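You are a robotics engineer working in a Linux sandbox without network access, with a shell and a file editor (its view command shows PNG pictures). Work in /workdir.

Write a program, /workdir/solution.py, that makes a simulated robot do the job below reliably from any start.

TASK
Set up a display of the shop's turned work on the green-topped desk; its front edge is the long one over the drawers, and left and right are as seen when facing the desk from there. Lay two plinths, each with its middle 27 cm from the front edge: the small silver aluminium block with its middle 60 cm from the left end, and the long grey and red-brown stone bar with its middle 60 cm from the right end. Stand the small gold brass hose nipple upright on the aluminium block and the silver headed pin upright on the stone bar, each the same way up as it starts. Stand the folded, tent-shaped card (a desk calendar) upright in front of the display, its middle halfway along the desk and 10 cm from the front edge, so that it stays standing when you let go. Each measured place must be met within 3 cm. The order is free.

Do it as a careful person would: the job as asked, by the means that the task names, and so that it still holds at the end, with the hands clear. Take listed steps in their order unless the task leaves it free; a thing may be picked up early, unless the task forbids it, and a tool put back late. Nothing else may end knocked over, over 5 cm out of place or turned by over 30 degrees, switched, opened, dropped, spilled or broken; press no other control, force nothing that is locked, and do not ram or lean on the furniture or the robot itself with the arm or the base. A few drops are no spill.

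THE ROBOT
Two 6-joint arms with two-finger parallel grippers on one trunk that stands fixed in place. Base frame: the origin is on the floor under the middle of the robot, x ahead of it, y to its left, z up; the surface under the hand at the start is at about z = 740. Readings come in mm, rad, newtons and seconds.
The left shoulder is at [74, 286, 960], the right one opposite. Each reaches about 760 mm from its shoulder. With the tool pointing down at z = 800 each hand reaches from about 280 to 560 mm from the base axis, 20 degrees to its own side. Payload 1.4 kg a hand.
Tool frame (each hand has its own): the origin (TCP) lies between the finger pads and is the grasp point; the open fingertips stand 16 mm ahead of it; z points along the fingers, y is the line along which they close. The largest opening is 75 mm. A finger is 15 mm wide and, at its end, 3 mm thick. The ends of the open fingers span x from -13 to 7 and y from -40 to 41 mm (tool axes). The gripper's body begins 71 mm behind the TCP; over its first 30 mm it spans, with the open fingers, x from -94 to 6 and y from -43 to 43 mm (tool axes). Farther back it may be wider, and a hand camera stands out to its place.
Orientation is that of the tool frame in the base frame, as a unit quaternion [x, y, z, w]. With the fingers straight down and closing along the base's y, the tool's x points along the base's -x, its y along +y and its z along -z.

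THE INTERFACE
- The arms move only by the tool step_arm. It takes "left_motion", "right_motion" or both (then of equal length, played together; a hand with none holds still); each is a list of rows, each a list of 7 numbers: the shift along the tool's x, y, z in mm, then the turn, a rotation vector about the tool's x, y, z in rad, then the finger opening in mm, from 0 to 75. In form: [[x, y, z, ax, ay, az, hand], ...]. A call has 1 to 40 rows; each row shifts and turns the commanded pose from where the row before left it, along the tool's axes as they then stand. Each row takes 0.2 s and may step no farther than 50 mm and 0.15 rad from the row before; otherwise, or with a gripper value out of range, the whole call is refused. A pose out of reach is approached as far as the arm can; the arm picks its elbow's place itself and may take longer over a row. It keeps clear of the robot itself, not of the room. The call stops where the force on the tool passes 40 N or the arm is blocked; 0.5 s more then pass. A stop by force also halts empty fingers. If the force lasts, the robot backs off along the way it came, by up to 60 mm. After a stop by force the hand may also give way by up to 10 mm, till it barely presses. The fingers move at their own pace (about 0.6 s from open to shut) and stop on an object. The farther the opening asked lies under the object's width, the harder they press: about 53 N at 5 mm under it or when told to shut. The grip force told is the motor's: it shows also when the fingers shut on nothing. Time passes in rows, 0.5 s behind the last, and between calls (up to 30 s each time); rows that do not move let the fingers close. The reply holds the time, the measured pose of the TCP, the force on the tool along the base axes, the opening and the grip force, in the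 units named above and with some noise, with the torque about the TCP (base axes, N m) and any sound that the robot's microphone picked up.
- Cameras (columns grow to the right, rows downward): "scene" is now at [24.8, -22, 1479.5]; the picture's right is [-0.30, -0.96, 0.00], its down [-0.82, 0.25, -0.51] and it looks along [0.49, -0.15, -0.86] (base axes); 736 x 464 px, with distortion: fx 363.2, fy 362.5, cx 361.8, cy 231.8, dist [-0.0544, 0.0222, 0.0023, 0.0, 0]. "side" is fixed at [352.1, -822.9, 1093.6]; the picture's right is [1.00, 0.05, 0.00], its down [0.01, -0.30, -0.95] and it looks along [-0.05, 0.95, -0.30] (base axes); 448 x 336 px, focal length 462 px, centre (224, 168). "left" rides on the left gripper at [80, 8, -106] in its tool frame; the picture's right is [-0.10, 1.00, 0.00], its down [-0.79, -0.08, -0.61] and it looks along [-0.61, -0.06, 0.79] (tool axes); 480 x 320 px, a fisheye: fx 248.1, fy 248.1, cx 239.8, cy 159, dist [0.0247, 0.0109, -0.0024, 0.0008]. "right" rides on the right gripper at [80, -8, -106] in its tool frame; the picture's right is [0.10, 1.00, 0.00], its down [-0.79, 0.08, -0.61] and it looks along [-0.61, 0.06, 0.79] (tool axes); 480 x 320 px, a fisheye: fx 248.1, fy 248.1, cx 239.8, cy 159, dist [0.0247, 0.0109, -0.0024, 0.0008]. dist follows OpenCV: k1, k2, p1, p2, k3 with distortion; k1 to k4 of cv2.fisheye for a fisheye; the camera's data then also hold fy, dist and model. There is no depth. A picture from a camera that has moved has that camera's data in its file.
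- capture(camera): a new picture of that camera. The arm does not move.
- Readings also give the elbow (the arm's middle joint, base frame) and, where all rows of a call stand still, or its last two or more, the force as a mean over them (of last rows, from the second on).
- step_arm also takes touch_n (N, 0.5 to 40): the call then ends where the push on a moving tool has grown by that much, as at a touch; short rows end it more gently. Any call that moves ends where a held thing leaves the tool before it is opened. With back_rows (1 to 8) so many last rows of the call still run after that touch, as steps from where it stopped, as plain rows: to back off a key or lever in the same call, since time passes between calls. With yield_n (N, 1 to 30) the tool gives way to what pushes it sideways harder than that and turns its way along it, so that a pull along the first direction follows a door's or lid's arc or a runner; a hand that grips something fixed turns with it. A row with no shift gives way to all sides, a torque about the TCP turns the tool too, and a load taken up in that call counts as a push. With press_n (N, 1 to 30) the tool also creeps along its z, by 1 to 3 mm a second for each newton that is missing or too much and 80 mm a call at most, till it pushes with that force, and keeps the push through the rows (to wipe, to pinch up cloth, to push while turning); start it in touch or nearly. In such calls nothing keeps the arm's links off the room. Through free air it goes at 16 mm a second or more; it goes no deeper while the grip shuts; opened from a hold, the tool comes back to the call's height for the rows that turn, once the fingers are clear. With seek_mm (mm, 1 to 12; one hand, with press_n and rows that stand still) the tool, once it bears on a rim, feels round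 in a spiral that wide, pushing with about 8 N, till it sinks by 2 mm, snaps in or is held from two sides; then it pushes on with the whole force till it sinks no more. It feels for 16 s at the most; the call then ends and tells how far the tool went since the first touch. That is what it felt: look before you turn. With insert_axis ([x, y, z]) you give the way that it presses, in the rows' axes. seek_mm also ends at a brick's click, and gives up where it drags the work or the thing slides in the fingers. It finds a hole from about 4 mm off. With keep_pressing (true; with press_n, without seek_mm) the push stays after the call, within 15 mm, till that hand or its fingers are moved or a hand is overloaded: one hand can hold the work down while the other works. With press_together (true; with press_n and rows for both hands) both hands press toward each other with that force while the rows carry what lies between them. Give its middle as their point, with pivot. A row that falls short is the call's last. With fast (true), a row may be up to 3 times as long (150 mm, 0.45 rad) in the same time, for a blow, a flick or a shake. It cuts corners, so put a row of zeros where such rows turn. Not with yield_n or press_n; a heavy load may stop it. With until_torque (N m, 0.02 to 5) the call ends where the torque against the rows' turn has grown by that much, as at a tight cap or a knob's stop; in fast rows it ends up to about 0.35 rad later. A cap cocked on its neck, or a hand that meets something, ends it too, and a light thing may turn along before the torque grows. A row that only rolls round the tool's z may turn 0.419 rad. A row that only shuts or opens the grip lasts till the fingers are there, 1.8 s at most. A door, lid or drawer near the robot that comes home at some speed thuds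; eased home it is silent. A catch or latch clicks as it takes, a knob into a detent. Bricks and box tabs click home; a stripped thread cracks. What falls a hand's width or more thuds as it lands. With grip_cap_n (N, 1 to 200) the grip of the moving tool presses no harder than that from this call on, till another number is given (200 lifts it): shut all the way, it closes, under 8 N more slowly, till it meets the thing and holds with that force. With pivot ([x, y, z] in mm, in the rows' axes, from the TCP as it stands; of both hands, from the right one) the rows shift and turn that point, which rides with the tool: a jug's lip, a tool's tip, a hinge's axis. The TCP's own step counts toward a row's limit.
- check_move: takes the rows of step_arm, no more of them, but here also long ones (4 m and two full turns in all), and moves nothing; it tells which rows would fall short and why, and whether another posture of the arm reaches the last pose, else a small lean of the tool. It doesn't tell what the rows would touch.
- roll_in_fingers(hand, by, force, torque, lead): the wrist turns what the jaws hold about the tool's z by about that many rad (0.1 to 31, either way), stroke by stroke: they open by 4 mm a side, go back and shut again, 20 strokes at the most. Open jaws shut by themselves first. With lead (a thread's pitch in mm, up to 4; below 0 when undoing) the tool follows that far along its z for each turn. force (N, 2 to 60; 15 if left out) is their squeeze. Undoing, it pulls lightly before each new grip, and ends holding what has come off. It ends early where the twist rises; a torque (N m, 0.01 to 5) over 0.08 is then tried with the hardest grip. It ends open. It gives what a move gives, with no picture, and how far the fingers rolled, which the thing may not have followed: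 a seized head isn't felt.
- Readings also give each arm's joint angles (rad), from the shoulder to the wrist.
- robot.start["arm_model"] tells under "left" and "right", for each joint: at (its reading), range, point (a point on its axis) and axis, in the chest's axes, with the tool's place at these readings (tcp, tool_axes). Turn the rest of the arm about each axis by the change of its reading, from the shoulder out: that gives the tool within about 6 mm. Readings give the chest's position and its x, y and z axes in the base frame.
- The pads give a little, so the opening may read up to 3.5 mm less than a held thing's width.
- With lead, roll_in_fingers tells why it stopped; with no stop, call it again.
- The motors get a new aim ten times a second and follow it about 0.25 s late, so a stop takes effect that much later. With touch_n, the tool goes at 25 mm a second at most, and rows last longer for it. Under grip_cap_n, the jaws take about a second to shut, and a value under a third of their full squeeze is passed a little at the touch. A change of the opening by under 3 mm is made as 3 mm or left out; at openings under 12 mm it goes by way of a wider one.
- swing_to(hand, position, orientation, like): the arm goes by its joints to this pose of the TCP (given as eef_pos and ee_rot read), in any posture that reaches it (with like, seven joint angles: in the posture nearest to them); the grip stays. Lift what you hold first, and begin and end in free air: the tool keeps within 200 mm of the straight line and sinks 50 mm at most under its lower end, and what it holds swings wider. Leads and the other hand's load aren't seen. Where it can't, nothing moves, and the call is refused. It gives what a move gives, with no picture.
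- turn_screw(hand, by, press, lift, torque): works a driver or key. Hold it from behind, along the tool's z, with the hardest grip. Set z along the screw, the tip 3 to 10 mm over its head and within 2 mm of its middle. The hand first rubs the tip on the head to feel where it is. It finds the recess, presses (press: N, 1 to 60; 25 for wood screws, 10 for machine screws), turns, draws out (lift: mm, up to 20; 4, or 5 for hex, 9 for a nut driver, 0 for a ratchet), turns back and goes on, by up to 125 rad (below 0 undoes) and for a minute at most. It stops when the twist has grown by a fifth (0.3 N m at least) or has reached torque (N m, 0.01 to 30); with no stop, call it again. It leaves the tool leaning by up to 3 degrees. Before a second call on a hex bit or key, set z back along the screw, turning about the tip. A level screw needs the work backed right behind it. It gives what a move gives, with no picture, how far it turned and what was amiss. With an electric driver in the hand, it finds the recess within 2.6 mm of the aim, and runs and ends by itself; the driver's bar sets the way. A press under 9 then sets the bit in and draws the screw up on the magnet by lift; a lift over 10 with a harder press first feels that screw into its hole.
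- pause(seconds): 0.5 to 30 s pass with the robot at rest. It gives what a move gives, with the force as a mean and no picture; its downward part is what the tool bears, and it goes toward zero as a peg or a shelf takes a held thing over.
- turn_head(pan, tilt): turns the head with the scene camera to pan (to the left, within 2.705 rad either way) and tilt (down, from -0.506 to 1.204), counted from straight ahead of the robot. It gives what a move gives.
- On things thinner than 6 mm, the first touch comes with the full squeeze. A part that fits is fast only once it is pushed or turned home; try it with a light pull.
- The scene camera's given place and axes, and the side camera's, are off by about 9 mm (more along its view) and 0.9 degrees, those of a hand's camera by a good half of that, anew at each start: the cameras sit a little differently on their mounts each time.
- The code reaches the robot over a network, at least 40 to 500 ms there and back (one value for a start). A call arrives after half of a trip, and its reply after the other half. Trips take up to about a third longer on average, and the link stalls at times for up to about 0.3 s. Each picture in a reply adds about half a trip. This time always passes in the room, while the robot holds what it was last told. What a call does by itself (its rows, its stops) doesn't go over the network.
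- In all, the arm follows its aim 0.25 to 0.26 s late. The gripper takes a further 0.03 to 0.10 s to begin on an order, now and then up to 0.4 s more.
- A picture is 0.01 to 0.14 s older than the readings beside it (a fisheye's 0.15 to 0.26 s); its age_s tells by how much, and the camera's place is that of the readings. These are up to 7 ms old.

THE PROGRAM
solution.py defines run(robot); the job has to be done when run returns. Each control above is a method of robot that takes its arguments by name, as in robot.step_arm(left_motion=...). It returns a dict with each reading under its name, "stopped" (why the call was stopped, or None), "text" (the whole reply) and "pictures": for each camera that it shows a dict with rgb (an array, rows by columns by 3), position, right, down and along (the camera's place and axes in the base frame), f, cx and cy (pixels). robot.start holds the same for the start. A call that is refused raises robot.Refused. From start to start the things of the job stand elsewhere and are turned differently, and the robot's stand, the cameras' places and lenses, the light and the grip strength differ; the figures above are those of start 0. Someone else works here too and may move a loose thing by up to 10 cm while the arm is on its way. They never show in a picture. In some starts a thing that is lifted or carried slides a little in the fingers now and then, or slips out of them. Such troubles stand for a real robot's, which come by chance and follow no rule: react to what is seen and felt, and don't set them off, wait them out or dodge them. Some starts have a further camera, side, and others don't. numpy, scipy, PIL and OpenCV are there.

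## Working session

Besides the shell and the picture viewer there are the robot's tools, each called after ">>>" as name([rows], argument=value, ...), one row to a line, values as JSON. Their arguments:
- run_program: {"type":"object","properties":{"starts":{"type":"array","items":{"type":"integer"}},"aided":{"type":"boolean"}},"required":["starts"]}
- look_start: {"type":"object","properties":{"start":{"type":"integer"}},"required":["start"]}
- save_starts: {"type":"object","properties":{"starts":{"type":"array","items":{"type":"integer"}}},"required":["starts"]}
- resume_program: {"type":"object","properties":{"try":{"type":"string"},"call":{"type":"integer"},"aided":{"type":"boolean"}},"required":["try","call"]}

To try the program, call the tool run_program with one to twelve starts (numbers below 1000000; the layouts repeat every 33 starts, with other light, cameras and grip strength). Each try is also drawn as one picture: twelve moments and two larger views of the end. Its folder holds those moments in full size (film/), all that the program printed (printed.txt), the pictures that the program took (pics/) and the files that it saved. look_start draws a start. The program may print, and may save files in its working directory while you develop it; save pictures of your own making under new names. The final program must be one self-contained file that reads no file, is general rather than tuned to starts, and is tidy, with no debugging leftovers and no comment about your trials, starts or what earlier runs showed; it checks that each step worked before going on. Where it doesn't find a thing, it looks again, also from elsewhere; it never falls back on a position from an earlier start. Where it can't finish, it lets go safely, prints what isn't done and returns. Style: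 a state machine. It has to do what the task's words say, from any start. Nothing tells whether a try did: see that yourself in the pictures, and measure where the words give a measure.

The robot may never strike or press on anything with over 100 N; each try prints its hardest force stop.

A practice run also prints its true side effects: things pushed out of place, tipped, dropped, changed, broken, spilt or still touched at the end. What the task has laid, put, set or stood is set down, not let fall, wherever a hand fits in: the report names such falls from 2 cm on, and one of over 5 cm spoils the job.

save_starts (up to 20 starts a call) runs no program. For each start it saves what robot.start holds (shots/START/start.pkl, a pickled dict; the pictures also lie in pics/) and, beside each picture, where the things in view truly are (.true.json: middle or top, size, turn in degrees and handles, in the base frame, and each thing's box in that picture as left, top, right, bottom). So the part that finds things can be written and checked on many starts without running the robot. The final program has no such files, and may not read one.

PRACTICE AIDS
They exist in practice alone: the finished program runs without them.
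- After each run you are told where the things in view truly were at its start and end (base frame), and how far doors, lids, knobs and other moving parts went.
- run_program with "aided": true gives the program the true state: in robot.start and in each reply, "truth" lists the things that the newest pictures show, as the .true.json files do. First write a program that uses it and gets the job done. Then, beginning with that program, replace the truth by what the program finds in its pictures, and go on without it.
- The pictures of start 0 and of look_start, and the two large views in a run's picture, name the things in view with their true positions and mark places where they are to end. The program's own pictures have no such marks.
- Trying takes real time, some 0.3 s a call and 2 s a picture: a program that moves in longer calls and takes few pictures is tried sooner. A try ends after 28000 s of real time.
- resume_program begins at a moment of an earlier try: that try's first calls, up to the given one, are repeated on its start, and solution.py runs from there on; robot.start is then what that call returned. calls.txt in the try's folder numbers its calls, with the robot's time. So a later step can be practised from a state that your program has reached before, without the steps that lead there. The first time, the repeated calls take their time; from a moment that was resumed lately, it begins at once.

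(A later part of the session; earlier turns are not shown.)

```bash
cd /workdir && cat src/e_plan.py
```

```text
# ---------------------------------------------------------------- free space

BENCH = np.array([-110.0, -480.0, 0.0]), np.array([160.0, 480.0, 850.0])    # under the arms
HEAD = np.array([25.0, 0.0, 1480.0])

# Spheres (x, y, z, radius) round a finger's pad plane and round the hand, in the tool's frame.
FINGER_SPHERES = np.array([
    [2, 1.5, 13, 3], [2, 2, 5, 4], [-7, 2, 5, 4], [2, 3, -5, 5], [-14, 3, -5, 5], [0, 6, -18, 8],
    [-13, 6, -18, 8], [-26, 6, -18, 8], [-4, 10, -35, 12], [-24, 10, -35, 12], [-44, 10, -35, 12],
    [-8, 14, -55, 17], [-40, 14, -55, 17], [-75, 14, -55, 17]])
HAND_SPHERES = np.array(
    [[x, y, -85, 22] for x in (-10, -44, -78) for y in (-26, 0, 26)]
    + [[-44, 0, z, 36] for z in (-120, -155, -190)]
    + [[87, 0, -116, 24], [55, 0, -110, 14], [22, 0, -105, 14]], float)


class Clutter:
    """Whatever else stands on the desk: the space that no view shows to be empty, over or near
    the places where the top is covered by something unknown, up to three times their width."""

    grid = Grid((150, -850), (1050, 850), 8)
    heights = np.arange(0, 400, 8, dtype=np.float32)

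    def __init__(self, views, desk, things):
        ground = self.grid.points
        voxels = ground.reshape(-1, 1, 3) + np.outer(self.heights, UP).astype(np.float32)
        empty = unknown = False
        for view in views:
            bare = cv2.morphologyEx((view.foreign < 0.5).astype(np.uint8), cv2.MORPH_OPEN, disc(5))
            bare &= view.silhouette(desk.bodies) & view.beside([])
            seen = view.sample(np.dstack([bare, view.beside(things)]), voxels, cv2.INTER_NEAREST)[0] > 0
            seen = seen.reshape(*self.grid.shape, -1, 2)
            empty, unknown = empty | seen[..., 0], unknown | seen[..., 1]
        columns = np.logical_and.accumulate(~empty, axis=2)
        covered = ndimage.binary_opening((columns & unknown).any(2) & (desk.margin(ground) > 20))
        labels, count = ndimage.label(covered)
        radii = ndimage.maximum(ndimage.distance_transform_edt(covered), labels, np.arange(count + 1))
        columns &= self.heights < 6 * self.grid.cell * radii[labels, None]
        columns[-1, 0, -1] = True
        overhangs = (cv2.dilate(columns.astype(np.uint8), disc(7)) > 0) & ~empty
        apart = np.all([thing.distance(ground) > 15 for thing in things], axis=0)[..., None]
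        firm, doubtful = (ndimage.distance_transform_edt(~(filled & apart)) for filled in (columns, overhangs))
        self.field = (np.minimum(firm, (firm + doubtful) / 2 + 0.5) - 0.5) * self.grid.cell

    def distance(self, points):
        cells = (points - [*self.grid.low, DESK_Z]) / self.grid.cell
        return ndimage.map_coordinates(self.field, np.moveaxis(cells, -1, 0), order=1, mode="nearest")


@dataclass(frozen=True)
class Scene:
    desk: Desk
    clutter: Clutter
    things: dict
    failures: list      # tool poses of the grips that have ended in a setback

    def without(self, kind):
        return replace(self, things={k: thing for k, thing in self.things.items() if k is not kind})

    def including(self, thing):
        return replace(self, things={**self.things, thing.kind: thing})

    def others(self, kind):
        return list(self.without(kind).things.values())

    def distance(self, points, limit=70):
        """How far the points are from all but the desk's top; exact up to the limit."""
        result = np.minimum(self.clutter.distance(points), box_distance(points, *BENCH))
        for thing in self.things.values():
            low, high = thing.corners.min(0) - limit, thing.corners.max(0) + limit
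            near = ((low < points) & (points < high)).all(-1)
            result[near] = np.minimum(result[near], thing.distance(points[near]))
        return result

    def clearance(self, linkage, joints, opening):
        """The room round hand and forearm in each posture; none where they touch the desk."""
        forearm, wrist, tool = linkage.frames(joints)
        parts = [(tool, HAND_SPHERES), (wrist, np.array([[0, 0, 48, 40]])),
                 (forearm, np.array([[x, 0, 0, 45] for x in (0, -60, -120)]))]
        parts += [(pose, spheres) for spheres, pose in fingers(FINGER_SPHERES, tool, opening)]
        centres = np.concatenate([apply(pose, spheres[:, :3]) for pose, spheres in parts], axis=-2)
        radii = np.concatenate([spheres[:, 3] for _, spheres in parts])
        aloft = (centres[..., Z] - radii > DESK_Z - 1).all(-1)
        return (self.distance(centres) - radii).min(-1) * aloft

    def room_at(self, rest):
        """The gap between a thing that would rest there and all but the plinth that bears it."""
        scene = self.without(rest.kind.plinth) if rest.floor > DESK_Z else self
        return scene.distance(apply(rest.pose, rest.kind.probes)).min()

    def target(self, kind):
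        """Where the task wants the middle of a thing."""
        if kind.is_turned:
            return self.things[kind.plinth].xy if self.is_done(kind.plinth) else self.target(kind.plinth)
        length = self.desk.length
        return self.desk.place(*{BLOCK: (270, length - 600), STONE: (270, 600), CALENDAR: (100, length / 2)}[kind])

    def is_done(self, kind):
        thing = self.things.get(kind)
        if thing is None or thing.fallen:
            return False
        if kind.is_turned:
            return self.is_done(kind.plinth) and thing.rests_on(self.things[kind.plinth], margin=9)
        laden = any(other.rests_on(thing) for other in self.things.values())
        return norm(thing.xy - self.target(kind)) < (24 if laden else 18)


# ---------------------------------------------------------------- planning

HOVER = 70                      # from a grip to the pose from which the hand comes down to it
CROWDED = 130                   # within which a thing may be in the way of the hand
YAWS = np.radians(np.arange(0, 360, 15))


def risk(room):
    """The cost of having only so many mm to spare."""
    return np.where(room < 3, np.inf, (np.maximum(20 - room, 0) / 8) ** 2)


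@dataclass(frozen=True)
class Grip:
    arm: Arm
    pose: np.ndarray    # of the tool, in the frame of the thing
    width: float
    opening: float
    cost: float


def grips_for(thing, arm):
    kind = thing.kind
    spins = YAWS if kind.is_turned else np.arange(2 * len(kind.widths)) * math.pi / len(kind.widths)
    slides = (0, -20, 20) if kind.size[X] > 100 else (0,)
    cants = (0, -9, 9) if kind is CALENDAR else (0,)
    leans = (0, 12, 24, 36, 46, -15, -30, -42)
    if thing.fallen:
        leans += (67, 72, 85, 100, 115, 130, -56, -62, -80, -100)
    pads = PADS + 4 * UP * thing.fallen     # what lies low is taken with the very tips
    grips = []
    for (spin, width), slide, cant, lean, gap in itertools.product(
            zip(spins, itertools.cycle(kind.widths)), slides, cants, leans, (26, 14)):
        pose = (shift([slide, 0, kind.hold_height]) @ turn(Z, spin) @ turn(X, math.radians(cant))
                @ turn(Y, math.radians(180 - lean)) @ shift(-pads))
        cost = ((lean - 5) / 40) ** 2 + abs(slide) / 40 + abs(cant) / 9 + width / 30 + (26 - gap) / 10
        grips.append(Grip(arm, pose, width, width + gap, cost))
    return grips


def posture_costs(scene, linkage, poses, openings):
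    """The cost of having the tool at each pose; infinite where it cannot be."""
    joints, slack = linkage.solve(poses)
    costs = risk(1.5 * slack) + 0.05 * joints[..., 5] ** 2 + 0.3 * (joints[..., 4] - math.pi / 2) ** 2
    able = np.isfinite(costs)
    if able.any():
        costs[able] += risk(scene.clearance(linkage, joints[able], np.broadcast_to(openings, able.shape)[able]))
    return costs


def grip_costs(scene, things, grips):
    """For each thing and each grip of one arm, the cost of the worst pose on the way down."""
    linkage, openings = grips[0].arm.linkage, np.array([grip.opening for grip in grips])
    holds = np.array([grip.pose for grip in grips])
    costs = []
    for thing in things:
        poses = thing.pose @ holds
        worst = posture_costs(scene, linkage, poses, openings)
        able = np.isfinite(worst)
        for distance in (HOVER / 3, HOVER):
            above = posture_costs(scene, linkage, linkage.backed_off(poses[able], distance), openings[able])
            worst[able] = np.maximum(worst[able], above - 1)
        costs.append(worst)
    return np.array(costs) + [grip.cost / 2 for grip in grips]


def final_rests(scene, kind):
    """The ways in which a thing may end, each with its cost. Square to the desk looks best."""
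    floor = scene.things[kind.plinth].top if kind.is_turned else DESK_Z
    nudges = [(0, 0)] if kind.is_turned else [(0, 0), (-8, 0), (8, 0), (0, -8), (0, 8)]
    askew = {BLOCK: 0.5, STONE: 2.5, CALENDAR: 8}.get(kind, 0)
    tilt = LEANING * scene.things[kind].fallen
    return [(Thing(kind, *(scene.target(kind) + nudge), scene.desk.yaw + yaw, tilt, floor),
             askew * abs(math.cos(yaw)) + norm(np.array(nudge)) / 10) for nudge in nudges for yaw in YAWS]


def spare_rests(scene, thing, keep_off=(), count=8):
    """Roomy places in the head's sight, clear of the display, where the thing can wait."""
    spots = Grid((260, -400), (580, 400), 20).points.reshape(-1, 3).astype(float)
    room = np.minimum(scene.distance(spots + 10 * UP, limit=200), scene.desk.margin(spots) + 10)
    for kind in (BLOCK, STONE):
        room = np.minimum(room, norm(spots[:, :2] - scene.target(kind)) - kind.size[X] / 2)
    for place in keep_off:
        room = np.minimum(room, norm(spots - place) - CROWDED + 40)
    sight = scene.distance(spots + np.linspace(0.04, 0.2, 5)[:, None, None] * (HEAD - spots)).min(0)
    spots = spots[(room > norm(thing.kind.size[:2]) / 2 + 45) & (sight > 20), :2]
    rests, tilts = [], (LYING, LEANING) if thing.fallen else (0,)
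    for _ in range(count):
        if len(spots):
            spot = spots[norm(spots - thing.xy).argmin()]
            spots = spots[norm(spots - spot) > 100]
            rests += [Thing(thing.kind, *spot, yaw, tilt) for tilt in tilts for yaw in YAWS[::2]]
    return rests


def way_in(scene, linkage, hover, opening):
    """The pose above the hover pose by which the folded arm best gets there, or None."""
    inward = unit((linkage.base - hover[:3, 3]) * [1, 1, 0])
    ways = []
    for rise, back in itertools.product((max(940 - hover[Z, 3], 30), 30), (0, 60, 130)):
        above = linkage.reachable(shift(rise * UP + back * inward) @ hover)
        descent = linkage.solve(np.array([above, *straight(above, hover, 20)]))[0]
        room = scene.clearance(linkage, linkage.sweep([folded(descent[0]), *descent], 25), opening)
        ways.append((risk(room).max() + risk(np.maximum(room / 2.5, 3)).sum() + (back - 3 * rise) / 100, above))
    cost, above = min(ways, key=lambda way: way[0])
    return above if np.isfinite(cost) else None


def way_aside(scene, probes):
    """The least shift that brings these points of a held thing over free desk."""
    shifts = lattice(100, 10, LEVEL)
    feet = (probes * [1, 1, 0] + (DESK_Z + 5) * UP) + shifts[:, None]
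    room = np.minimum(scene.distance(feet), scene.desk.margin(feet)).min(1)
    return shifts[(norm(shifts) + 5 * np.maximum(18 - room, 0)).argmin()]


def lookouts(scene, linkage):
    """Postures high over the desk, with a free way from the folded arm, to look down from."""
    for heading, roll in itertools.product((-0.15, 0.3, 0.75), (-1.5, 1.5)):
        for reach in ((0.75, 0.85, 1.4), (0.4, 1.3, 1.4), (0.15, 1.6, 1.4)):
            posture = np.array([heading, *reach, math.pi / 2, roll])
            if scene.clearance(linkage, linkage.sweep([folded(posture), posture], 25), 75).min() > 35:
                yield posture
                break


def carry_path(scene, kind, grip, start, end):
    """Poses of a held thing from above its start to above its end, as low as the things
    between allow, or None. Each station of the path gets its best height and detour."""
    shares, lifts, detours = np.linspace(0, 1, 25), np.arange(16.0, 170, 10), np.arange(-180.0, 181, 20)
    across = unit(np.cross(UP, end[:3, 3] - start[:3, 3]))
    stations = np.array([start @ motion(step_between(start, end) * share) for share in shares])
    stations[:, Z, 3] += DESK_Z - apply(stations, kind.corners)[..., Z].min(1)
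    offsets = lifts[:, None, None] * UP + detours[:, None] * across

    totals = []
    total = np.where(detours == 0, 0.0, np.inf) + np.zeros((len(lifts), 1))
    for index, station in enumerate(stations):
        if index:
            total = ndimage.grey_erosion(total, structure=-np.tile([0.1, 0, 0.1], (5, 1)), mode="nearest")
        poses = shift(offsets) @ station
        total = (total + posture_costs(scene, grip.arm.linkage, poses @ grip.pose, grip.width)
                 + risk(scene.distance(apply(poses, kind.probes)).min(-1)) + (lifts[:, None] / 50) ** 2
                 + np.maximum(40 - scene.desk.margin(poses[..., :3, 3]), 0) / 10)
        totals.append(total)

    allowed, chosen = (detours == 0) & (lifts[:, None] > 0), []
    for total in reversed(totals):
        bends = 0.1 * (detours != chosen[-1] @ across) if chosen else 0
        i, j = np.unravel_index(np.where(allowed, total + bends, np.inf).argmin(), total.shape)
        if not (allowed[i, j] and np.isfinite(total[i, j])):
            return None
        chosen.append(offsets[i, j])
        allowed = (abs(lifts - lifts[i]) < 25)[:, None] & (abs(detours - detours[j]) < 25)
    return shift(chosen[::-1]) @ stations


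@dataclass(frozen=True)
class Move:
    thing: Thing
    rest: Thing
    grip: Grip
    path: np.ndarray
    cost: float


def plan_move(scene, arms, kind, rests, relay=False):
    """The next move that brings a thing toward one of the rests, or None. With relay, it may
    be put down on the way to be gripped afresh."""
    thing, scene = scene.things[kind], scene.without(kind)
    if not rests or any(other.rests_on(thing) for other in scene.things.values()):
        return None
    grip_sets = [grips_for(thing, arm) for arm in arms]
    stops = spare_rests(scene, thing) if relay else []
    places = [thing] + [rest for rest, _ in rests] + stops
    costs = np.hstack([grip_costs(scene, places, grips) for grips in grip_sets])
    to_go = np.full(len(places), np.inf)
    to_go[1:len(rests) + 1] = [cost + risk(scene.room_at(rest) - 5) for rest, cost in rests]
    for _ in range(2 * relay):
        onward = (costs + (costs + to_go[:, None]).min(0)).min(1) + 4
        to_go[1:] = np.minimum(to_go, onward)[1:]
    grips = sum(grip_sets, [])
    for failure in scene.failures:
        gaps = (thing.pose @ [grip.pose for grip in grips] - failure) / [0.6, 0.6, 0.6, 60]
        costs[0] += 2 * np.exp(-(gaps ** 2).sum((1, 2)))
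    turns = np.array([1 - math.cos(place.yaw - thing.yaw) for place in places])
    totals = costs[0] + costs + (to_go + 0.3 * turns)[:, None]

    for _ in range(12):
        i, j = np.unravel_index(totals.argmin(), totals.shape)
        if np.isinf(totals[i, j]):
            break
        rest, grip, linkage = places[i], grips[j], grips[j].arm.linkage
        ways = [way_in(scene.including(end), linkage, linkage.backed_off(end.pose @ grip.pose, HOVER),
                       grip.opening) for end in (thing, rest)]
        path = carry_path(scene, kind, grip, thing.pose, rest.pose)
        if all(way is not None for way in (*ways, path)):
            return Move(thing, rest, grip, path, totals[i, j])
        totals[i, j] = np.inf
        totals[:, j] += 0.5
    return None


def plan_progress(scene, arms, kind, relay):
    """The next move toward the thing's place in the display, or None. A toppled part is stood
    up even if its plinth is not ready."""
    thing = scene.things[kind]
    if not kind.is_turned or scene.is_done(kind.plinth):
        return plan_move(scene, arms, kind, final_rests(scene, kind), relay)
    if thing.fallen:
        rests = [(rest, 0) for rest in spare_rests(scene.without(kind), thing) if not rest.fallen]
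        return plan_move(scene, arms, kind, rests, relay)
    return None


def plan_room(scene, arms, kind):
    """A move that takes away another thing which keeps this one from being moved, or None."""
    ends = np.array([[*xy, DESK_Z + 10] for xy in (scene.things[kind].xy, scene.target(kind))])
    for other in sorted(scene.others(kind), key=lambda other: other.distance(ends).min()):
        if other.distance(ends).min() < CROWDED and (
                not scene.is_done(other.kind) or plan_progress(scene.without(other.kind), arms, kind, True)):
            rests = [(rest, 3 * rest.fallen) for rest in spare_rests(scene.without(other.kind), other, ends)]
            move = plan_move(scene, arms, other.kind, rests)
            if move:
                return move
    return None
```

```bash
cd /workdir && cat src/f_job.py; echo ------; cat exp/devtail.py; cat tmp/chk.py; cat tmp/ed.py
```

```text
# ---------------------------------------------------------------- the job

class State(Enum):
    MAP = auto()
    SURVEY = auto()
    SEARCH = auto()
    PLAN = auto()
    APPROACH = auto()
    GRASP = auto()
    CARRY = auto()
    SET_DOWN = auto()
    WITHDRAW = auto()
    RECOVER = auto()
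    FINISHED = auto()


HEAD_POSES = ((0.6, 0.9), (-0.6, 0.9), (0.0, 0.72), (0.0, 1.05))    # pan, tilt
LARGEST_FIRST = (CALENDAR, STONE, BLOCK, NIPPLE, PIN)
MOST_MOVES = 24
MOST_SETBACKS = 16


class Job:
    """The state machine. Each state is a method that returns the next state; a step that fails
    its check raises a Setback, which leads to RECOVER."""

    def __init__(self, robot):
        self.robot = robot
        self.arms = [Arm(robot, side) for side in ("left", "right")]
        self.speckles = self.desk = self.scene = self.move = None
        self.head_views, self.parting_view, self.searched = [], None, False
        self.hints = {}         # where each kind was last seen or left
        self.held = None        # the tool's pose in the frame of the thing that it holds
        self.favoured = None    # the kind for which room was made last
        self.failures = []
        self.moves = self.setbacks = 0

    def run(self):
        state = State.MAP
        while state is not State.FINISHED:
            try:
                state = getattr(self, state.name.lower())()
            except (Setback, self.robot.Refused, ValueError, cv2.error) as setback:
                print(f"{state.name}: {setback}")
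                self.setbacks += 1
                state = State.RECOVER if self.setbacks < MOST_SETBACKS + 3 else State.FINISHED
        undone = [kind.name for kind in KINDS if not (self.scene and self.scene.is_done(kind))]
        print("Not seen in its place: " + ", ".join(undone) if undone else "The display is set up.")

    # ---- states

    def map(self):
        """Fold the arms out of sight, then map and measure the desk."""
        for self.arm in self.arms:
            self.arm.park()
        views = self.look_round(HEAD_POSES)
        self.speckles = SpeckleMap(views)
        self.desk = Desk(views)
        return State.SURVEY

    def survey(self):
        """Find every thing with the head camera."""
        self.head_views, things = self.look_round(HEAD_POSES[2:]), {}
        for view in self.head_views:
            view.pose = view.told @ self.speckles.mount
        for kind in LARGEST_FIRST:
            thing = self.spot(kind, list(things.values()))
            if thing:
                things[kind] = thing
        self.take_stock(things, self.head_views)
        self.parting_view, self.move, self.searched = None, None, False
        return State.PLAN if len(things) == len(KINDS) else State.SEARCH

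    def search(self):
        """Look down from the hands, for hidden things and for a better idea of the free space."""
        views, things = [], {}
        for self.arm in self.arms:
            self.arm.unpark(75)
            for posture in lookouts(self.scene, self.arm.linkage):
                self.arm.drive([folded(self.arm.joints), folded(posture), posture])
                views.append(self.arm.look(self.speckles))
            self.arm.park()
        views = [view for view in views if view.located]
        for kind in LARGEST_FIRST:
            others = list(things.values())
            thing = self.spot(kind, others) or max(
                (find(some, kind, self.desk, others) for some in (self.head_views, views) if some),
                key=lambda found: found.score)
            if thing.score > CREDIBLE:
                things[kind] = thing
        self.take_stock(things, self.head_views + views)
        self.searched = True
        return State.PLAN

    def plan(self):
        """Choose the next move, unless all is done or nothing more can be done."""
        due = [kind for kind in KINDS if kind in self.scene.things and not self.scene.is_done(kind)]
        if not due or self.moves >= MOST_MOVES or self.setbacks >= MOST_SETBACKS:
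            return State.FINISHED
        self.move = self.best_move(due)
        if self.move is None:
            return State.FINISHED if self.searched else State.SEARCH
        self.arm, self.moves = self.move.grip.arm, self.moves + 1
        return State.APPROACH

    def approach(self):
        """Bring the open fingers round the thing in stages, with a look after each."""
        arm, thing, grip = self.arm, self.move.thing, self.move.grip
        hover = arm.linkage.backed_off(thing.pose @ grip.pose, HOVER)
        above = arm.joints_for(way_in(self.scene, arm.linkage, hover, grip.opening))
        arm.unpark(grip.opening)
        arm.drive([folded(above), above])
        views = [self.head_views[-1], self.look(self.scene)]

        arm.go_to(hover, pace=25)
        views.append(self.look(self.scene))
        thing = self.see_again(thing, views)
        arm.go_to(thing.pose @ grip.pose, pace=12)
        views.append(arm.look(self.speckles))
        thing = self.see_again(thing, views)
        arm.settle(thing.pose @ grip.pose, 2)
        if norm(step_between(arm.pose, thing.pose @ grip.pose)[:3]) > 7:
            raise Setback(f"the fingers did not get round the {thing.kind.name}")
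        self.move = replace(self.move, thing=thing)
        return State.GRASP

    def grasp(self):
        """Shut the fingers; their gap must be the thing's width."""
        self.arm.set_fingers(0, self.move.thing.kind.squeeze)
        self.check_width()
        self.held = self.move.grip.pose
        return State.CARRY

    def carry(self):
        """Take the thing low over the desk to above its place, and watch it on the way."""
        arm, thing, path = self.arm, self.move.thing, self.move.path
        lifted = shift((path[0, Z, 3] - thing.pose[Z, 3]) * UP) @ thing.pose
        stages = np.digitize(norm(path[1:, :2, 3] - path[-1, :2, 3]), (50, 200))
        for leg in [lifted[None], *np.split(path[1:], np.flatnonzero(np.diff(stages)) + 1)]:
            arm.drive(arm.joints_for(leg @ self.held), pace=16)
            arm.settle(leg[-1] @ self.held, 5)
            self.check_width()
            self.follow_slide(self.look(self.scene.without(thing.kind)))
            arm.settle(leg[-1] @ self.held, 6)
        return State.SET_DOWN

    def set_down(self):
        """Lower the thing until it stands, then let go."""
        arm, rest, grip = self.arm, self.move.rest, self.move.grip
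        pose = rest.pose @ self.held
        gap = min(arm.pose[Z, 3] - pose[Z, 3], 20)
        if gap == 20:
            arm.go_to(shift(gap * UP) @ pose)
        arm.settle(shift(gap * UP) @ pose, 3)
        arm.lower(gap)
        if not (rest.pose @ grip.pose)[Z, 3] - 12 < arm.pose[Z, 3] < pose[Z, 3] + 12:
            self.follow_slide(arm.look(self.speckles))
            if abs(arm.pose[Z, 3] - (rest.pose @ self.held)[Z, 3]) > 12:
                raise Setback(f"the {rest.kind.name} came to rest at the wrong height")
        arm.set_fingers(grip.opening)
        self.hints[rest.kind], self.held = replace(rest, tilt=LYING * rest.fallen), None
        return State.WITHDRAW

    def withdraw(self):
        """Back away, take a parting look and fold the arm."""
        arm = self.arm
        if arm.pose[Z, 3] < 920:
            arm.go_to(arm.linkage.backed_off(arm.pose, HOVER))
        if arm.asked_opening == 0:
            arm.set_fingers(40)
        view = arm.look(self.speckles)
        self.parting_view = view if view.located and self.move else None
        above = way_in(replace(self.scene, things=self.scene.things | self.hints), arm.linkage, arm.pose, arm.opening)
        arm.park([arm.joints_for(arm.linkage.backed_off(arm.pose, 60) if above is None else above)])
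        return State.SURVEY

    def recover(self):
        """Put down whatever is still in the fingers, on the nearest free spot of the desk."""
        if self.scene is None:
            return State.MAP
        if self.move:
            self.failures.append(self.move.thing.pose @ self.move.grip.pose)
        arm, held, self.held = self.arm, self.held, None
        if held is not None:
            kind, pose = self.move.thing.kind, arm.pose @ np.linalg.inv(held)
            if self.is_gripping():
                probes = apply(pose, kind.probes)
                arm.go_to(shift(way_aside(self.scene.without(kind), probes)) @ arm.pose, pace=10)
                arm.lower(probes[:, Z].min() - DESK_Z)
            self.hints[kind] = dropped(kind, arm.pose @ np.linalg.inv(held))
        if arm.asked_opening == 0 and arm.opening > 5:
            arm.set_fingers(min(max(self.move.grip.opening, arm.opening + 10), 75))
        return State.WITHDRAW

    # ---- what the states share

    def look_round(self, head_poses):
        """Views from the head. After a setback it looks from a little elsewhere."""
        views = []
        for pan, tilt in head_poses:
            self.robot.turn_head(pan=pan + 0.08 * math.sin(2 * self.setbacks), tilt=tilt)
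            views.append(View(self.robot.capture(camera="scene")["pictures"]["scene"]))
        return views

    def spot(self, kind, others):
        """Where the head sees the thing, or None. A credible sighting will do only where the
        thing is expected. The thing handled last is judged with the hand's parting view of it."""
        hint, trials = self.hints.get(kind), [(self.head_views, CREDIBLE)]
        if self.parting_view and kind is self.move.thing.kind:
            trials.insert(0, ([self.head_views[-1], self.parting_view], CERTAIN))
        for views, least in trials if hint else ():
            borne = [other for other in self.hints.values() if other.rests_on(hint)]
            thing = recognise(views, hint, self.desk, others + borne)
            if thing.score > least:
                return thing
        thing = find(self.head_views, kind, self.desk, others)
        return thing if thing.score > CERTAIN else None

    def take_stock(self, things, views):
        self.hints.update(things)
        self.scene = Scene(self.desk, Clutter(views, self.desk, things.values()), things, self.failures)

    def best_move(self, due):
        """What has toppled or has had room made for it comes first. Then come easy moves, then
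        harder ones and relays, and last those that make room."""
        urgent = [kind for kind in due if kind is self.favoured or self.scene.things[kind].fallen]
        tiers = (urgent, True, np.inf), (due, False, 7), (due, True, np.inf if self.searched else 14)
        for kinds, relay, limit in tiers:
            moves = [plan_progress(self.scene, self.arms, kind, relay) for kind in kinds]
            moves = [move for move in moves if move and move.cost < limit]
            if moves:
                return min(moves, key=lambda move: move.cost + KINDS.index(move.thing.kind) ** 2 / 4)
        for kind in due:
            move = self.searched and plan_room(self.scene, self.arms, kind)
            if move:
                self.favoured = kind
                return move
        return None

    def look(self, scene):
        """A view from the hand, in which no thing of the scene may have left its place."""
        view = self.arm.look(self.speckles)
        behind_load = copy.copy(view)
        if self.held is not None:
            pose = self.arm.pose @ np.linalg.inv(self.held)
            behind_load.screens = view.screens + [(solid, pose) for solid in self.move.thing.kind.solids]
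        for kind, thing in scene.things.items():
            if view.located and is_gone(behind_load, thing, scene.others(kind)):
                raise Setback(f"the {kind.name} is not where it was")
        return view

    def see_again(self, thing, views):
        """The thing as the newest views place it. The very newest must still show it there."""
        others = self.scene.others(thing.kind)
        swing = 0 if thing.kind.is_turned and not thing.fallen else 0.25
        seen = fit(views[-1:], thing, others, 10, swing)
        if seen.score < 0.33:
            del self.hints[thing.kind]
            raise Setback(f"the {thing.kind.name} is not where it was")
        return fit([view for view in views if view.located][-3:], thing, others, 8, swing / 2)

    def is_gripping(self):
        return abs(self.arm.opening - self.move.grip.width) < 7.5

    def check_width(self):
        if not self.is_gripping():
            raise Setback(f"the fingers are {self.arm.opening:.0f} mm apart on the {self.move.thing.kind.name}")

    def follow_slide(self, view):
        """Take note of how far a thing that is held upright has slid in the fingers."""
        if self.move.thing.fallen:
            return
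        kind, tool = self.move.thing.kind, view.pose @ np.linalg.inv(self.arm.mount)
        pose = tool @ np.linalg.inv(self.held)
        slide = slide_seen(view, kind, pose, tool, self.scene.others(kind))
        self.held = np.linalg.solve(shift(-slide * UP) @ pose, tool)


def run(robot):
    Job(robot).run()
------


import pickle as _pickle, time as _time, traceback as _tb
_TN = {BLOCK:'aluminium block',STONE:'oil stone',NIPPLE:'hose nipple',PIN:'headed pin',CALENDAR:'desk calendar'}
np.set_printoptions(precision=1, suppress=True, linewidth=200)
def _log(*a): print(*a, file=open('log.txt', 'a'))
class _Spy:
    def __init__(s, robot):
        s._r = robot; s.start = robot.start; s.Refused = robot.Refused; s.log = []; s.T = {}; s.r = robot.start; s.tag = ''; s.drives = []; s.upd(robot.start)
    def upd(s, r):
        for t in r.get('truth') or []:
            o = s.T.get(t['name'])
            if o and 'centre' in t and t['name'] not in ('ring binder','pen','pencil') and (norm(np.subtract(o['centre'], t['centre'])) > 1.5 or abs(o.get('tilt',0)-t.get('tilt',0)) > 1):
                _log('      TRUE', t['name'], t['centre'], 'yaw', t.get('yaw'), 'tilt', t.get('tilt'), t.get('foot_top_z'))
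            s.T[t['name']] = t
        if 'time' in r: s.r = {k: v for k, v in r.items() if k not in ('pictures', 'truth')}
        for l in r.get('text', '').split('\n'):
            if any(w in l for w in ('sound', 'hear', 'thud', 'short')): _log('      TEXT', l)
        if r.get('stopped'): _log('      STOPPED', r['stopped'])
        return r
    def __getattr__(s, name):
        def call(**kw):
            r = s.upd(getattr(s._r, name)(**kw))
            if name == 'capture': s.log.append(dict(cam=kw['camera'], tag=s.tag, pic=r['pictures'][kw['camera']], r=s.r, T=dict(s.T)))
            return r
        return call
def run(robot):
    spy = _Spy(robot); job = Job(spy); t0 = _time.time()
    def wrap(owner, name, after=None, before=None):
        f = owner[name] if isinstance(owner, dict) else getattr(owner, name)
        def g(*a, **k):
            if before: before(*a, **k)
            r = f(*a, **k)
            if after: after(r, *a, **k)
            return r
        owner.__setitem__(name, g) if isinstance(owner, dict) else setattr(owner, name, g)
    def brief(t):
        if t is None: return 'None'
        c = spy.T.get(_TN[t.kind], {}).get('centre')
        return f"{t.kind.name.split()[-1]} {t.xy.round()} yaw{np.degrees(t.yaw):.0f}{' FALLEN' * int(t.fallen)}{' up' * int(t.floor > DESK_Z)} s{t.score:.2f}" + (f" err{(t.xy - c[:2]).round(1)}" if c else '')
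    for st in State:
        if st is not State.FINISHED:
            def b(st=st): spy.tag = st.name.lower(); _log(st.name, f"t={spy.r['time']:.0f} real={_time.time()-t0:.0f}")
            wrap(job, st.name.lower(), before=b)
    def planned(r):
        if r is State.APPROACH:
            m = job.move; P = m.thing.pose @ m.grip.pose
            _log('  MOVE', brief(m.thing), '->', m.rest.xy.round(), f"yaw{np.degrees(m.rest.yaw):.0f} tilt{m.rest.tilt} {m.grip.arm.side} lean{np.degrees(np.arcsin(-P[2,0])):.0f} op{m.grip.opening} cost{m.cost:.1f}")
    wrap(job, 'plan', planned)
    for n in ('survey', 'search'): wrap(job, n, lambda r: _log('  STOCK', ' | '.join(brief(job.scene.things.get(k)) for k in KINDS)))
    def fitted(r, views, *a, **k):
        if spy.tag not in ('map', 'survey', 'search'): _log('    fit', len(views), brief(r))
    wrap(globals(), 'fit', fitted)
    wrap(globals(), 'slide_seen', lambda r, *a: r and _log('    SLIDE', r))
    for arm in job.arms:
        def looked(v, *a, arm=arm):
            spy.log[-1].update(pose=v.pose, located=v.located, tool=arm.pose, mount=arm.mount, held=job.held, kind=job.move and job.move.thing.kind.name)
            x = ''
            if job.move and _TN[job.move.thing.kind] in spy.T and (job.held is not None):
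                k = job.move.thing.kind; c = np.array(spy.T[_TN[k]]['centre'])
                x = f"held err(world) {(c - (arm.pose @ np.linalg.inv(job.held) @ [0, 0, k.size[Z] / 2, 1])[:3]).round(1)}"
            _log('    look', len(spy.log) - 1, 'ok' if v.located else 'NOT LOCATED', arm.pose[:3, 3].round(), 'op', arm.opening, 'mount', (arm.mount - arm.told_mount)[:3, 3].round(1), x)
        wrap(arm, 'look', looked)
        def driven(r, *a, arm=arm, **k):
            spy.drives.append((arm.side, spy.tag, arm.aim, arm.joints))
            _log('        drive', arm.pose[:3, 3].round(1), 'lag', (arm.linkage.tool(arm.joints) - arm.linkage.tool(arm.aim))[:3, 3].round(1), 'F', spy.r[arm.side + '_contact_force'], 'op', arm.opening)
        wrap(arm, 'command', driven)
        wrap(arm, 'drive', lambda r, P, *a, arm=arm, **k: _log('        drive miss', (arm.linkage.tool(arm.joints) - arm.linkage.tool(np.array(P[-1])))[:3, 3].round(1)))
    if globals().get('_LAY'):
        todo = [NIPPLE, PIN]; real = job.best_move
        rng = np.random.default_rng(int(abs(robot.start['left_eef_pos'][1]) * 10))
        def fake(due):
            while todo:
                k = todo.pop(0); t = job.scene.things[k]
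                spots = [t] + spare_rests(job.scene.without(k), t, count=4)[::12]
                for y in rng.uniform(0, 6.28, 10):
                    m = plan_move(job.scene, job.arms, k, [(replace(r, tilt=1.15, yaw=y), 2 * (r is not t)) for r in spots])
                    if m and m.cost < 9: _log('  MOVE (staged)'); job.moves -= 1; return m
            return real(due)
        job.best_move = fake
    _init = Setback.__init__
    Setback.__init__ = lambda s, *a: (_init(s, *a), _log('  SETBACK', *a))[0]
    try: job.run()
    except Exception: _log(_tb.format_exc()); print('CRASH')
    finally: _pickle.dump(spy.log, open('log.pkl', 'wb')); _pickle.dump(spy.drives, open('drives.pkl', 'wb'))
import sys,re,numpy as np
for d in sys.argv[1:]:
    st='';mv='';out=[];low={}
    for l in open(d+'/log.txt'):
        m=re.match(r'([A-Z_]+) t=',l)
        if m: st=m[1]; out+=['SEARCH']*(st=='SEARCH')
        if 'MOVE' in l and 'staged' not in l: w=l.split(); mv=w[1]; out.append(f"{mv}({w[-3][4:]},{w[-1][4:]})")
        if 'SETBACK' in l: out.append('!'+('slip' if 'left the tool' in l else l[10:60].strip()))
        if 'NOT LOC' in l: out.append('noloc')
        if 'SLIDE' in l: out.append('slide'+l.split()[1])
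        m=re.search(r'drive miss \[(.*)\]',l)
        if m and st not in('SET_DOWN','RECOVER'):
            v=np.array(m[1].split(),float)
            if np.linalg.norm(v[:2])>11 or v[2]>11: out.append(f"<{st[:4]} {v.round()}>")
        if 'STOCK' in l:
            for n,s in re.findall(r'(\w+) \[[^\]]*\] yaw\S+(?: FALLEN)?(?: up)? s([\d.]+)',l): low[n[:3]]=min(low.get(n[:3],9),float(s))
    print(d[5:],' '.join(out),list(low.values()))
def ed(p,*pairs):
    p='/workdir/'+p; s=open(p).read()
    for a,b in zip(pairs[::2],pairs[1::2]):
        assert s.count(a)==1,(s.count(a),a)
        s=s.replace(a,b)
    open(p,'w').write(s)
```

```bash
cd /workdir && cp -r src src_bak14 && awk 'length>104 {print FILENAME":"FNR": "length}' src/*.py | wc -l; awk 'length>100 {print FILENAME":"FNR": "length}' src/*.py | wc -l; awk 'length>104 {print FILENAME":"FNR": "$0}' src/*.py; python -m pyflakes --version; python -m black --version
```

```text
20
41
src/c_find.py:174:     fits = [replace(thing, score=thing.score * distinctness(views, thing, desk, others)) for thing in fits]
src/c_find.py:175:     return max(fits, key=lambda thing: thing.score * (1.08 if thing is fits[0] else 1 - 0.07 * thing.fallen))
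src/d_arm.py:56:         joints = np.stack([-self.sign * heading, shoulder, elbow, pitch - shoulder - elbow + math.pi / 2,
src/d_arm.py:66:             poses = pivot @ turn(Y, np.clip((slack - 10) / 200, -0.2, 0)) @ np.linalg.solve(pivot, poses)
src/d_arm.py:126:         rows = [[*step_between(a, b).tolist(), float(self.asked_opening)] for a, b in zip(poses, poses[1:])]
src/d_arm.py:151:             pads = self.pose_at(self.joints + 1e-3 * np.eye(7, 6) * ease, self.offsets)[:, :3] @ [*PADS, 1]
src/d_arm.py:227:         self.offsets = least_squares(misfit, self.offsets / spread, loss="soft_l1", f_scale=2).x * spread
src/e_plan.py:42:         firm, doubtful = (ndimage.distance_transform_edt(~(filled & apart)) for filled in (columns, overhangs))
src/e_plan.py:94:             return self.things[kind.plinth].xy if self.is_done(kind.plinth) else self.target(kind.plinth)
src/e_plan.py:96:         return self.desk.place(*{BLOCK: (270, length - 600), STONE: (270, 600), CALENDAR: (100, length / 2)}[kind])
src/e_plan.py:154:         costs[able] += risk(scene.clearance(linkage, joints[able], np.broadcast_to(openings, able.shape)[able]))
src/e_plan.py:168:             above = posture_costs(scene, linkage, linkage.backed_off(poses[able], distance), openings[able])
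src/e_plan.py:181:              askew * abs(math.cos(yaw)) + norm(np.array(nudge)) / 10) for nudge in nudges for yaw in YAWS]
src/e_plan.py:211:         ways.append((risk(room).max() + risk(np.maximum(room / 2.5, 3)).sum() + (back - 3 * rise) / 100, above))
src/e_plan.py:247:             total = ndimage.grey_erosion(total, structure=-np.tile([0.1, 0, 0.1], (5, 1)), mode="nearest")
src/e_plan.py:328:                 not scene.is_done(other.kind) or plan_progress(scene.without(other.kind), arms, kind, True)):
src/e_plan.py:329:             rests = [(rest, 3 * rest.fallen) for rest in spare_rests(scene.without(other.kind), other, ends)]
src/f_job.py:174:         above = way_in(replace(self.scene, things=self.scene.things | self.hints), arm.linkage, arm.pose, arm.opening)
src/f_job.py:247:             behind_load.screens = view.screens + [(solid, pose) for solid in self.move.thing.kind.solids]
src/f_job.py:268:             raise Setback(f"the fingers are {self.arm.opening:.0f} mm apart on the {self.move.thing.kind.name}")
python3.13: No module named pyflakes
python3.13: No module named black
```

```bash
cd /workdir && awk 'length>100 && length<=104 {print FILENAME":"FNR": "$0}' src/*.py
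```

```text
src/b_view.py:31:         glare and counts little; so does the lower part of a hand's picture, where the fingers are."""
src/b_view.py:38:         counts = blur(np.histogram2d(*samples.reshape(-1, 2).T, bins, weights=weights.ravel())[0], 1.5)
src/b_view.py:190:         self.mount = motion(least_squares(misfit, guess, loss="cauchy", f_scale=search / 4).x * spread)
src/b_view.py:280:         """How sharply the top ends at each step outward along one axis, over a span of the other."""
src/c_find.py:4: STONE_TOP = Solid(rectangle(-54, 54, -14, 14, 27), rectangle(-54, 54, -14, 14, 28))    # its even part
src/c_find.py:109:     evidence = Evidence(view, kind.colour, tool[:3, 3], 0.8, behind=view.screens + bodies_of(others))
src/c_find.py:180:     guesses = [Thing(kind, *other.xy, floor=other.top) for other in others if other.kind is kind.plinth]
src/d_arm.py:128:             self.read(self.robot.step_arm(**{f"{self.side}_motion": rows[first:first + 40]}, **options))
src/d_arm.py:210:         self.tip_scores.append(evidence.weigh(fingers(FINGERTIP, np.eye(4), self.opening), shifts)[0])
src/e_plan.py:31:             seen = view.sample(np.dstack([bare, view.beside(things)]), voxels, cv2.INTER_NEAREST)[0] > 0
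src/e_plan.py:37:         radii = ndimage.maximum(ndimage.distance_transform_edt(covered), labels, np.arange(count + 1))
src/e_plan.py:47:         return ndimage.map_coordinates(self.field, np.moveaxis(cells, -1, 0), order=1, mode="nearest")
src/e_plan.py:143:         cost = ((lean - 5) / 40) ** 2 + abs(slide) / 40 + abs(cant) / 9 + width / 30 + (26 - gap) / 10
src/e_plan.py:151:     costs = risk(1.5 * slack) + 0.05 * joints[..., 5] ** 2 + 0.3 * (joints[..., 4] - math.pi / 2) ** 2
src/e_plan.py:229:             if scene.clearance(linkage, linkage.sweep([folded(posture), posture], 25), 75).min() > 35:
src/e_plan.py:237:     shares, lifts, detours = np.linspace(0, 1, 25), np.arange(16.0, 170, 10), np.arange(-180.0, 181, 20)
src/e_plan.py:250:                  + risk(scene.distance(apply(poses, kind.probes)).min(-1)) + (lifts[:, None] / 50) ** 2
src/e_plan.py:301:         ways = [way_in(scene.including(end), linkage, linkage.backed_off(end.pose @ grip.pose, HOVER),
src/f_job.py:222:         self.scene = Scene(self.desk, Clutter(views, self.desk, things.values()), things, self.failures)
src/f_job.py:228:         tiers = (urgent, True, np.inf), (due, False, 7), (due, True, np.inf if self.searched else 14)
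src/f_job.py:233:                 return min(moves, key=lambda move: move.cost + KINDS.index(move.thing.kind) ** 2 / 4)
```

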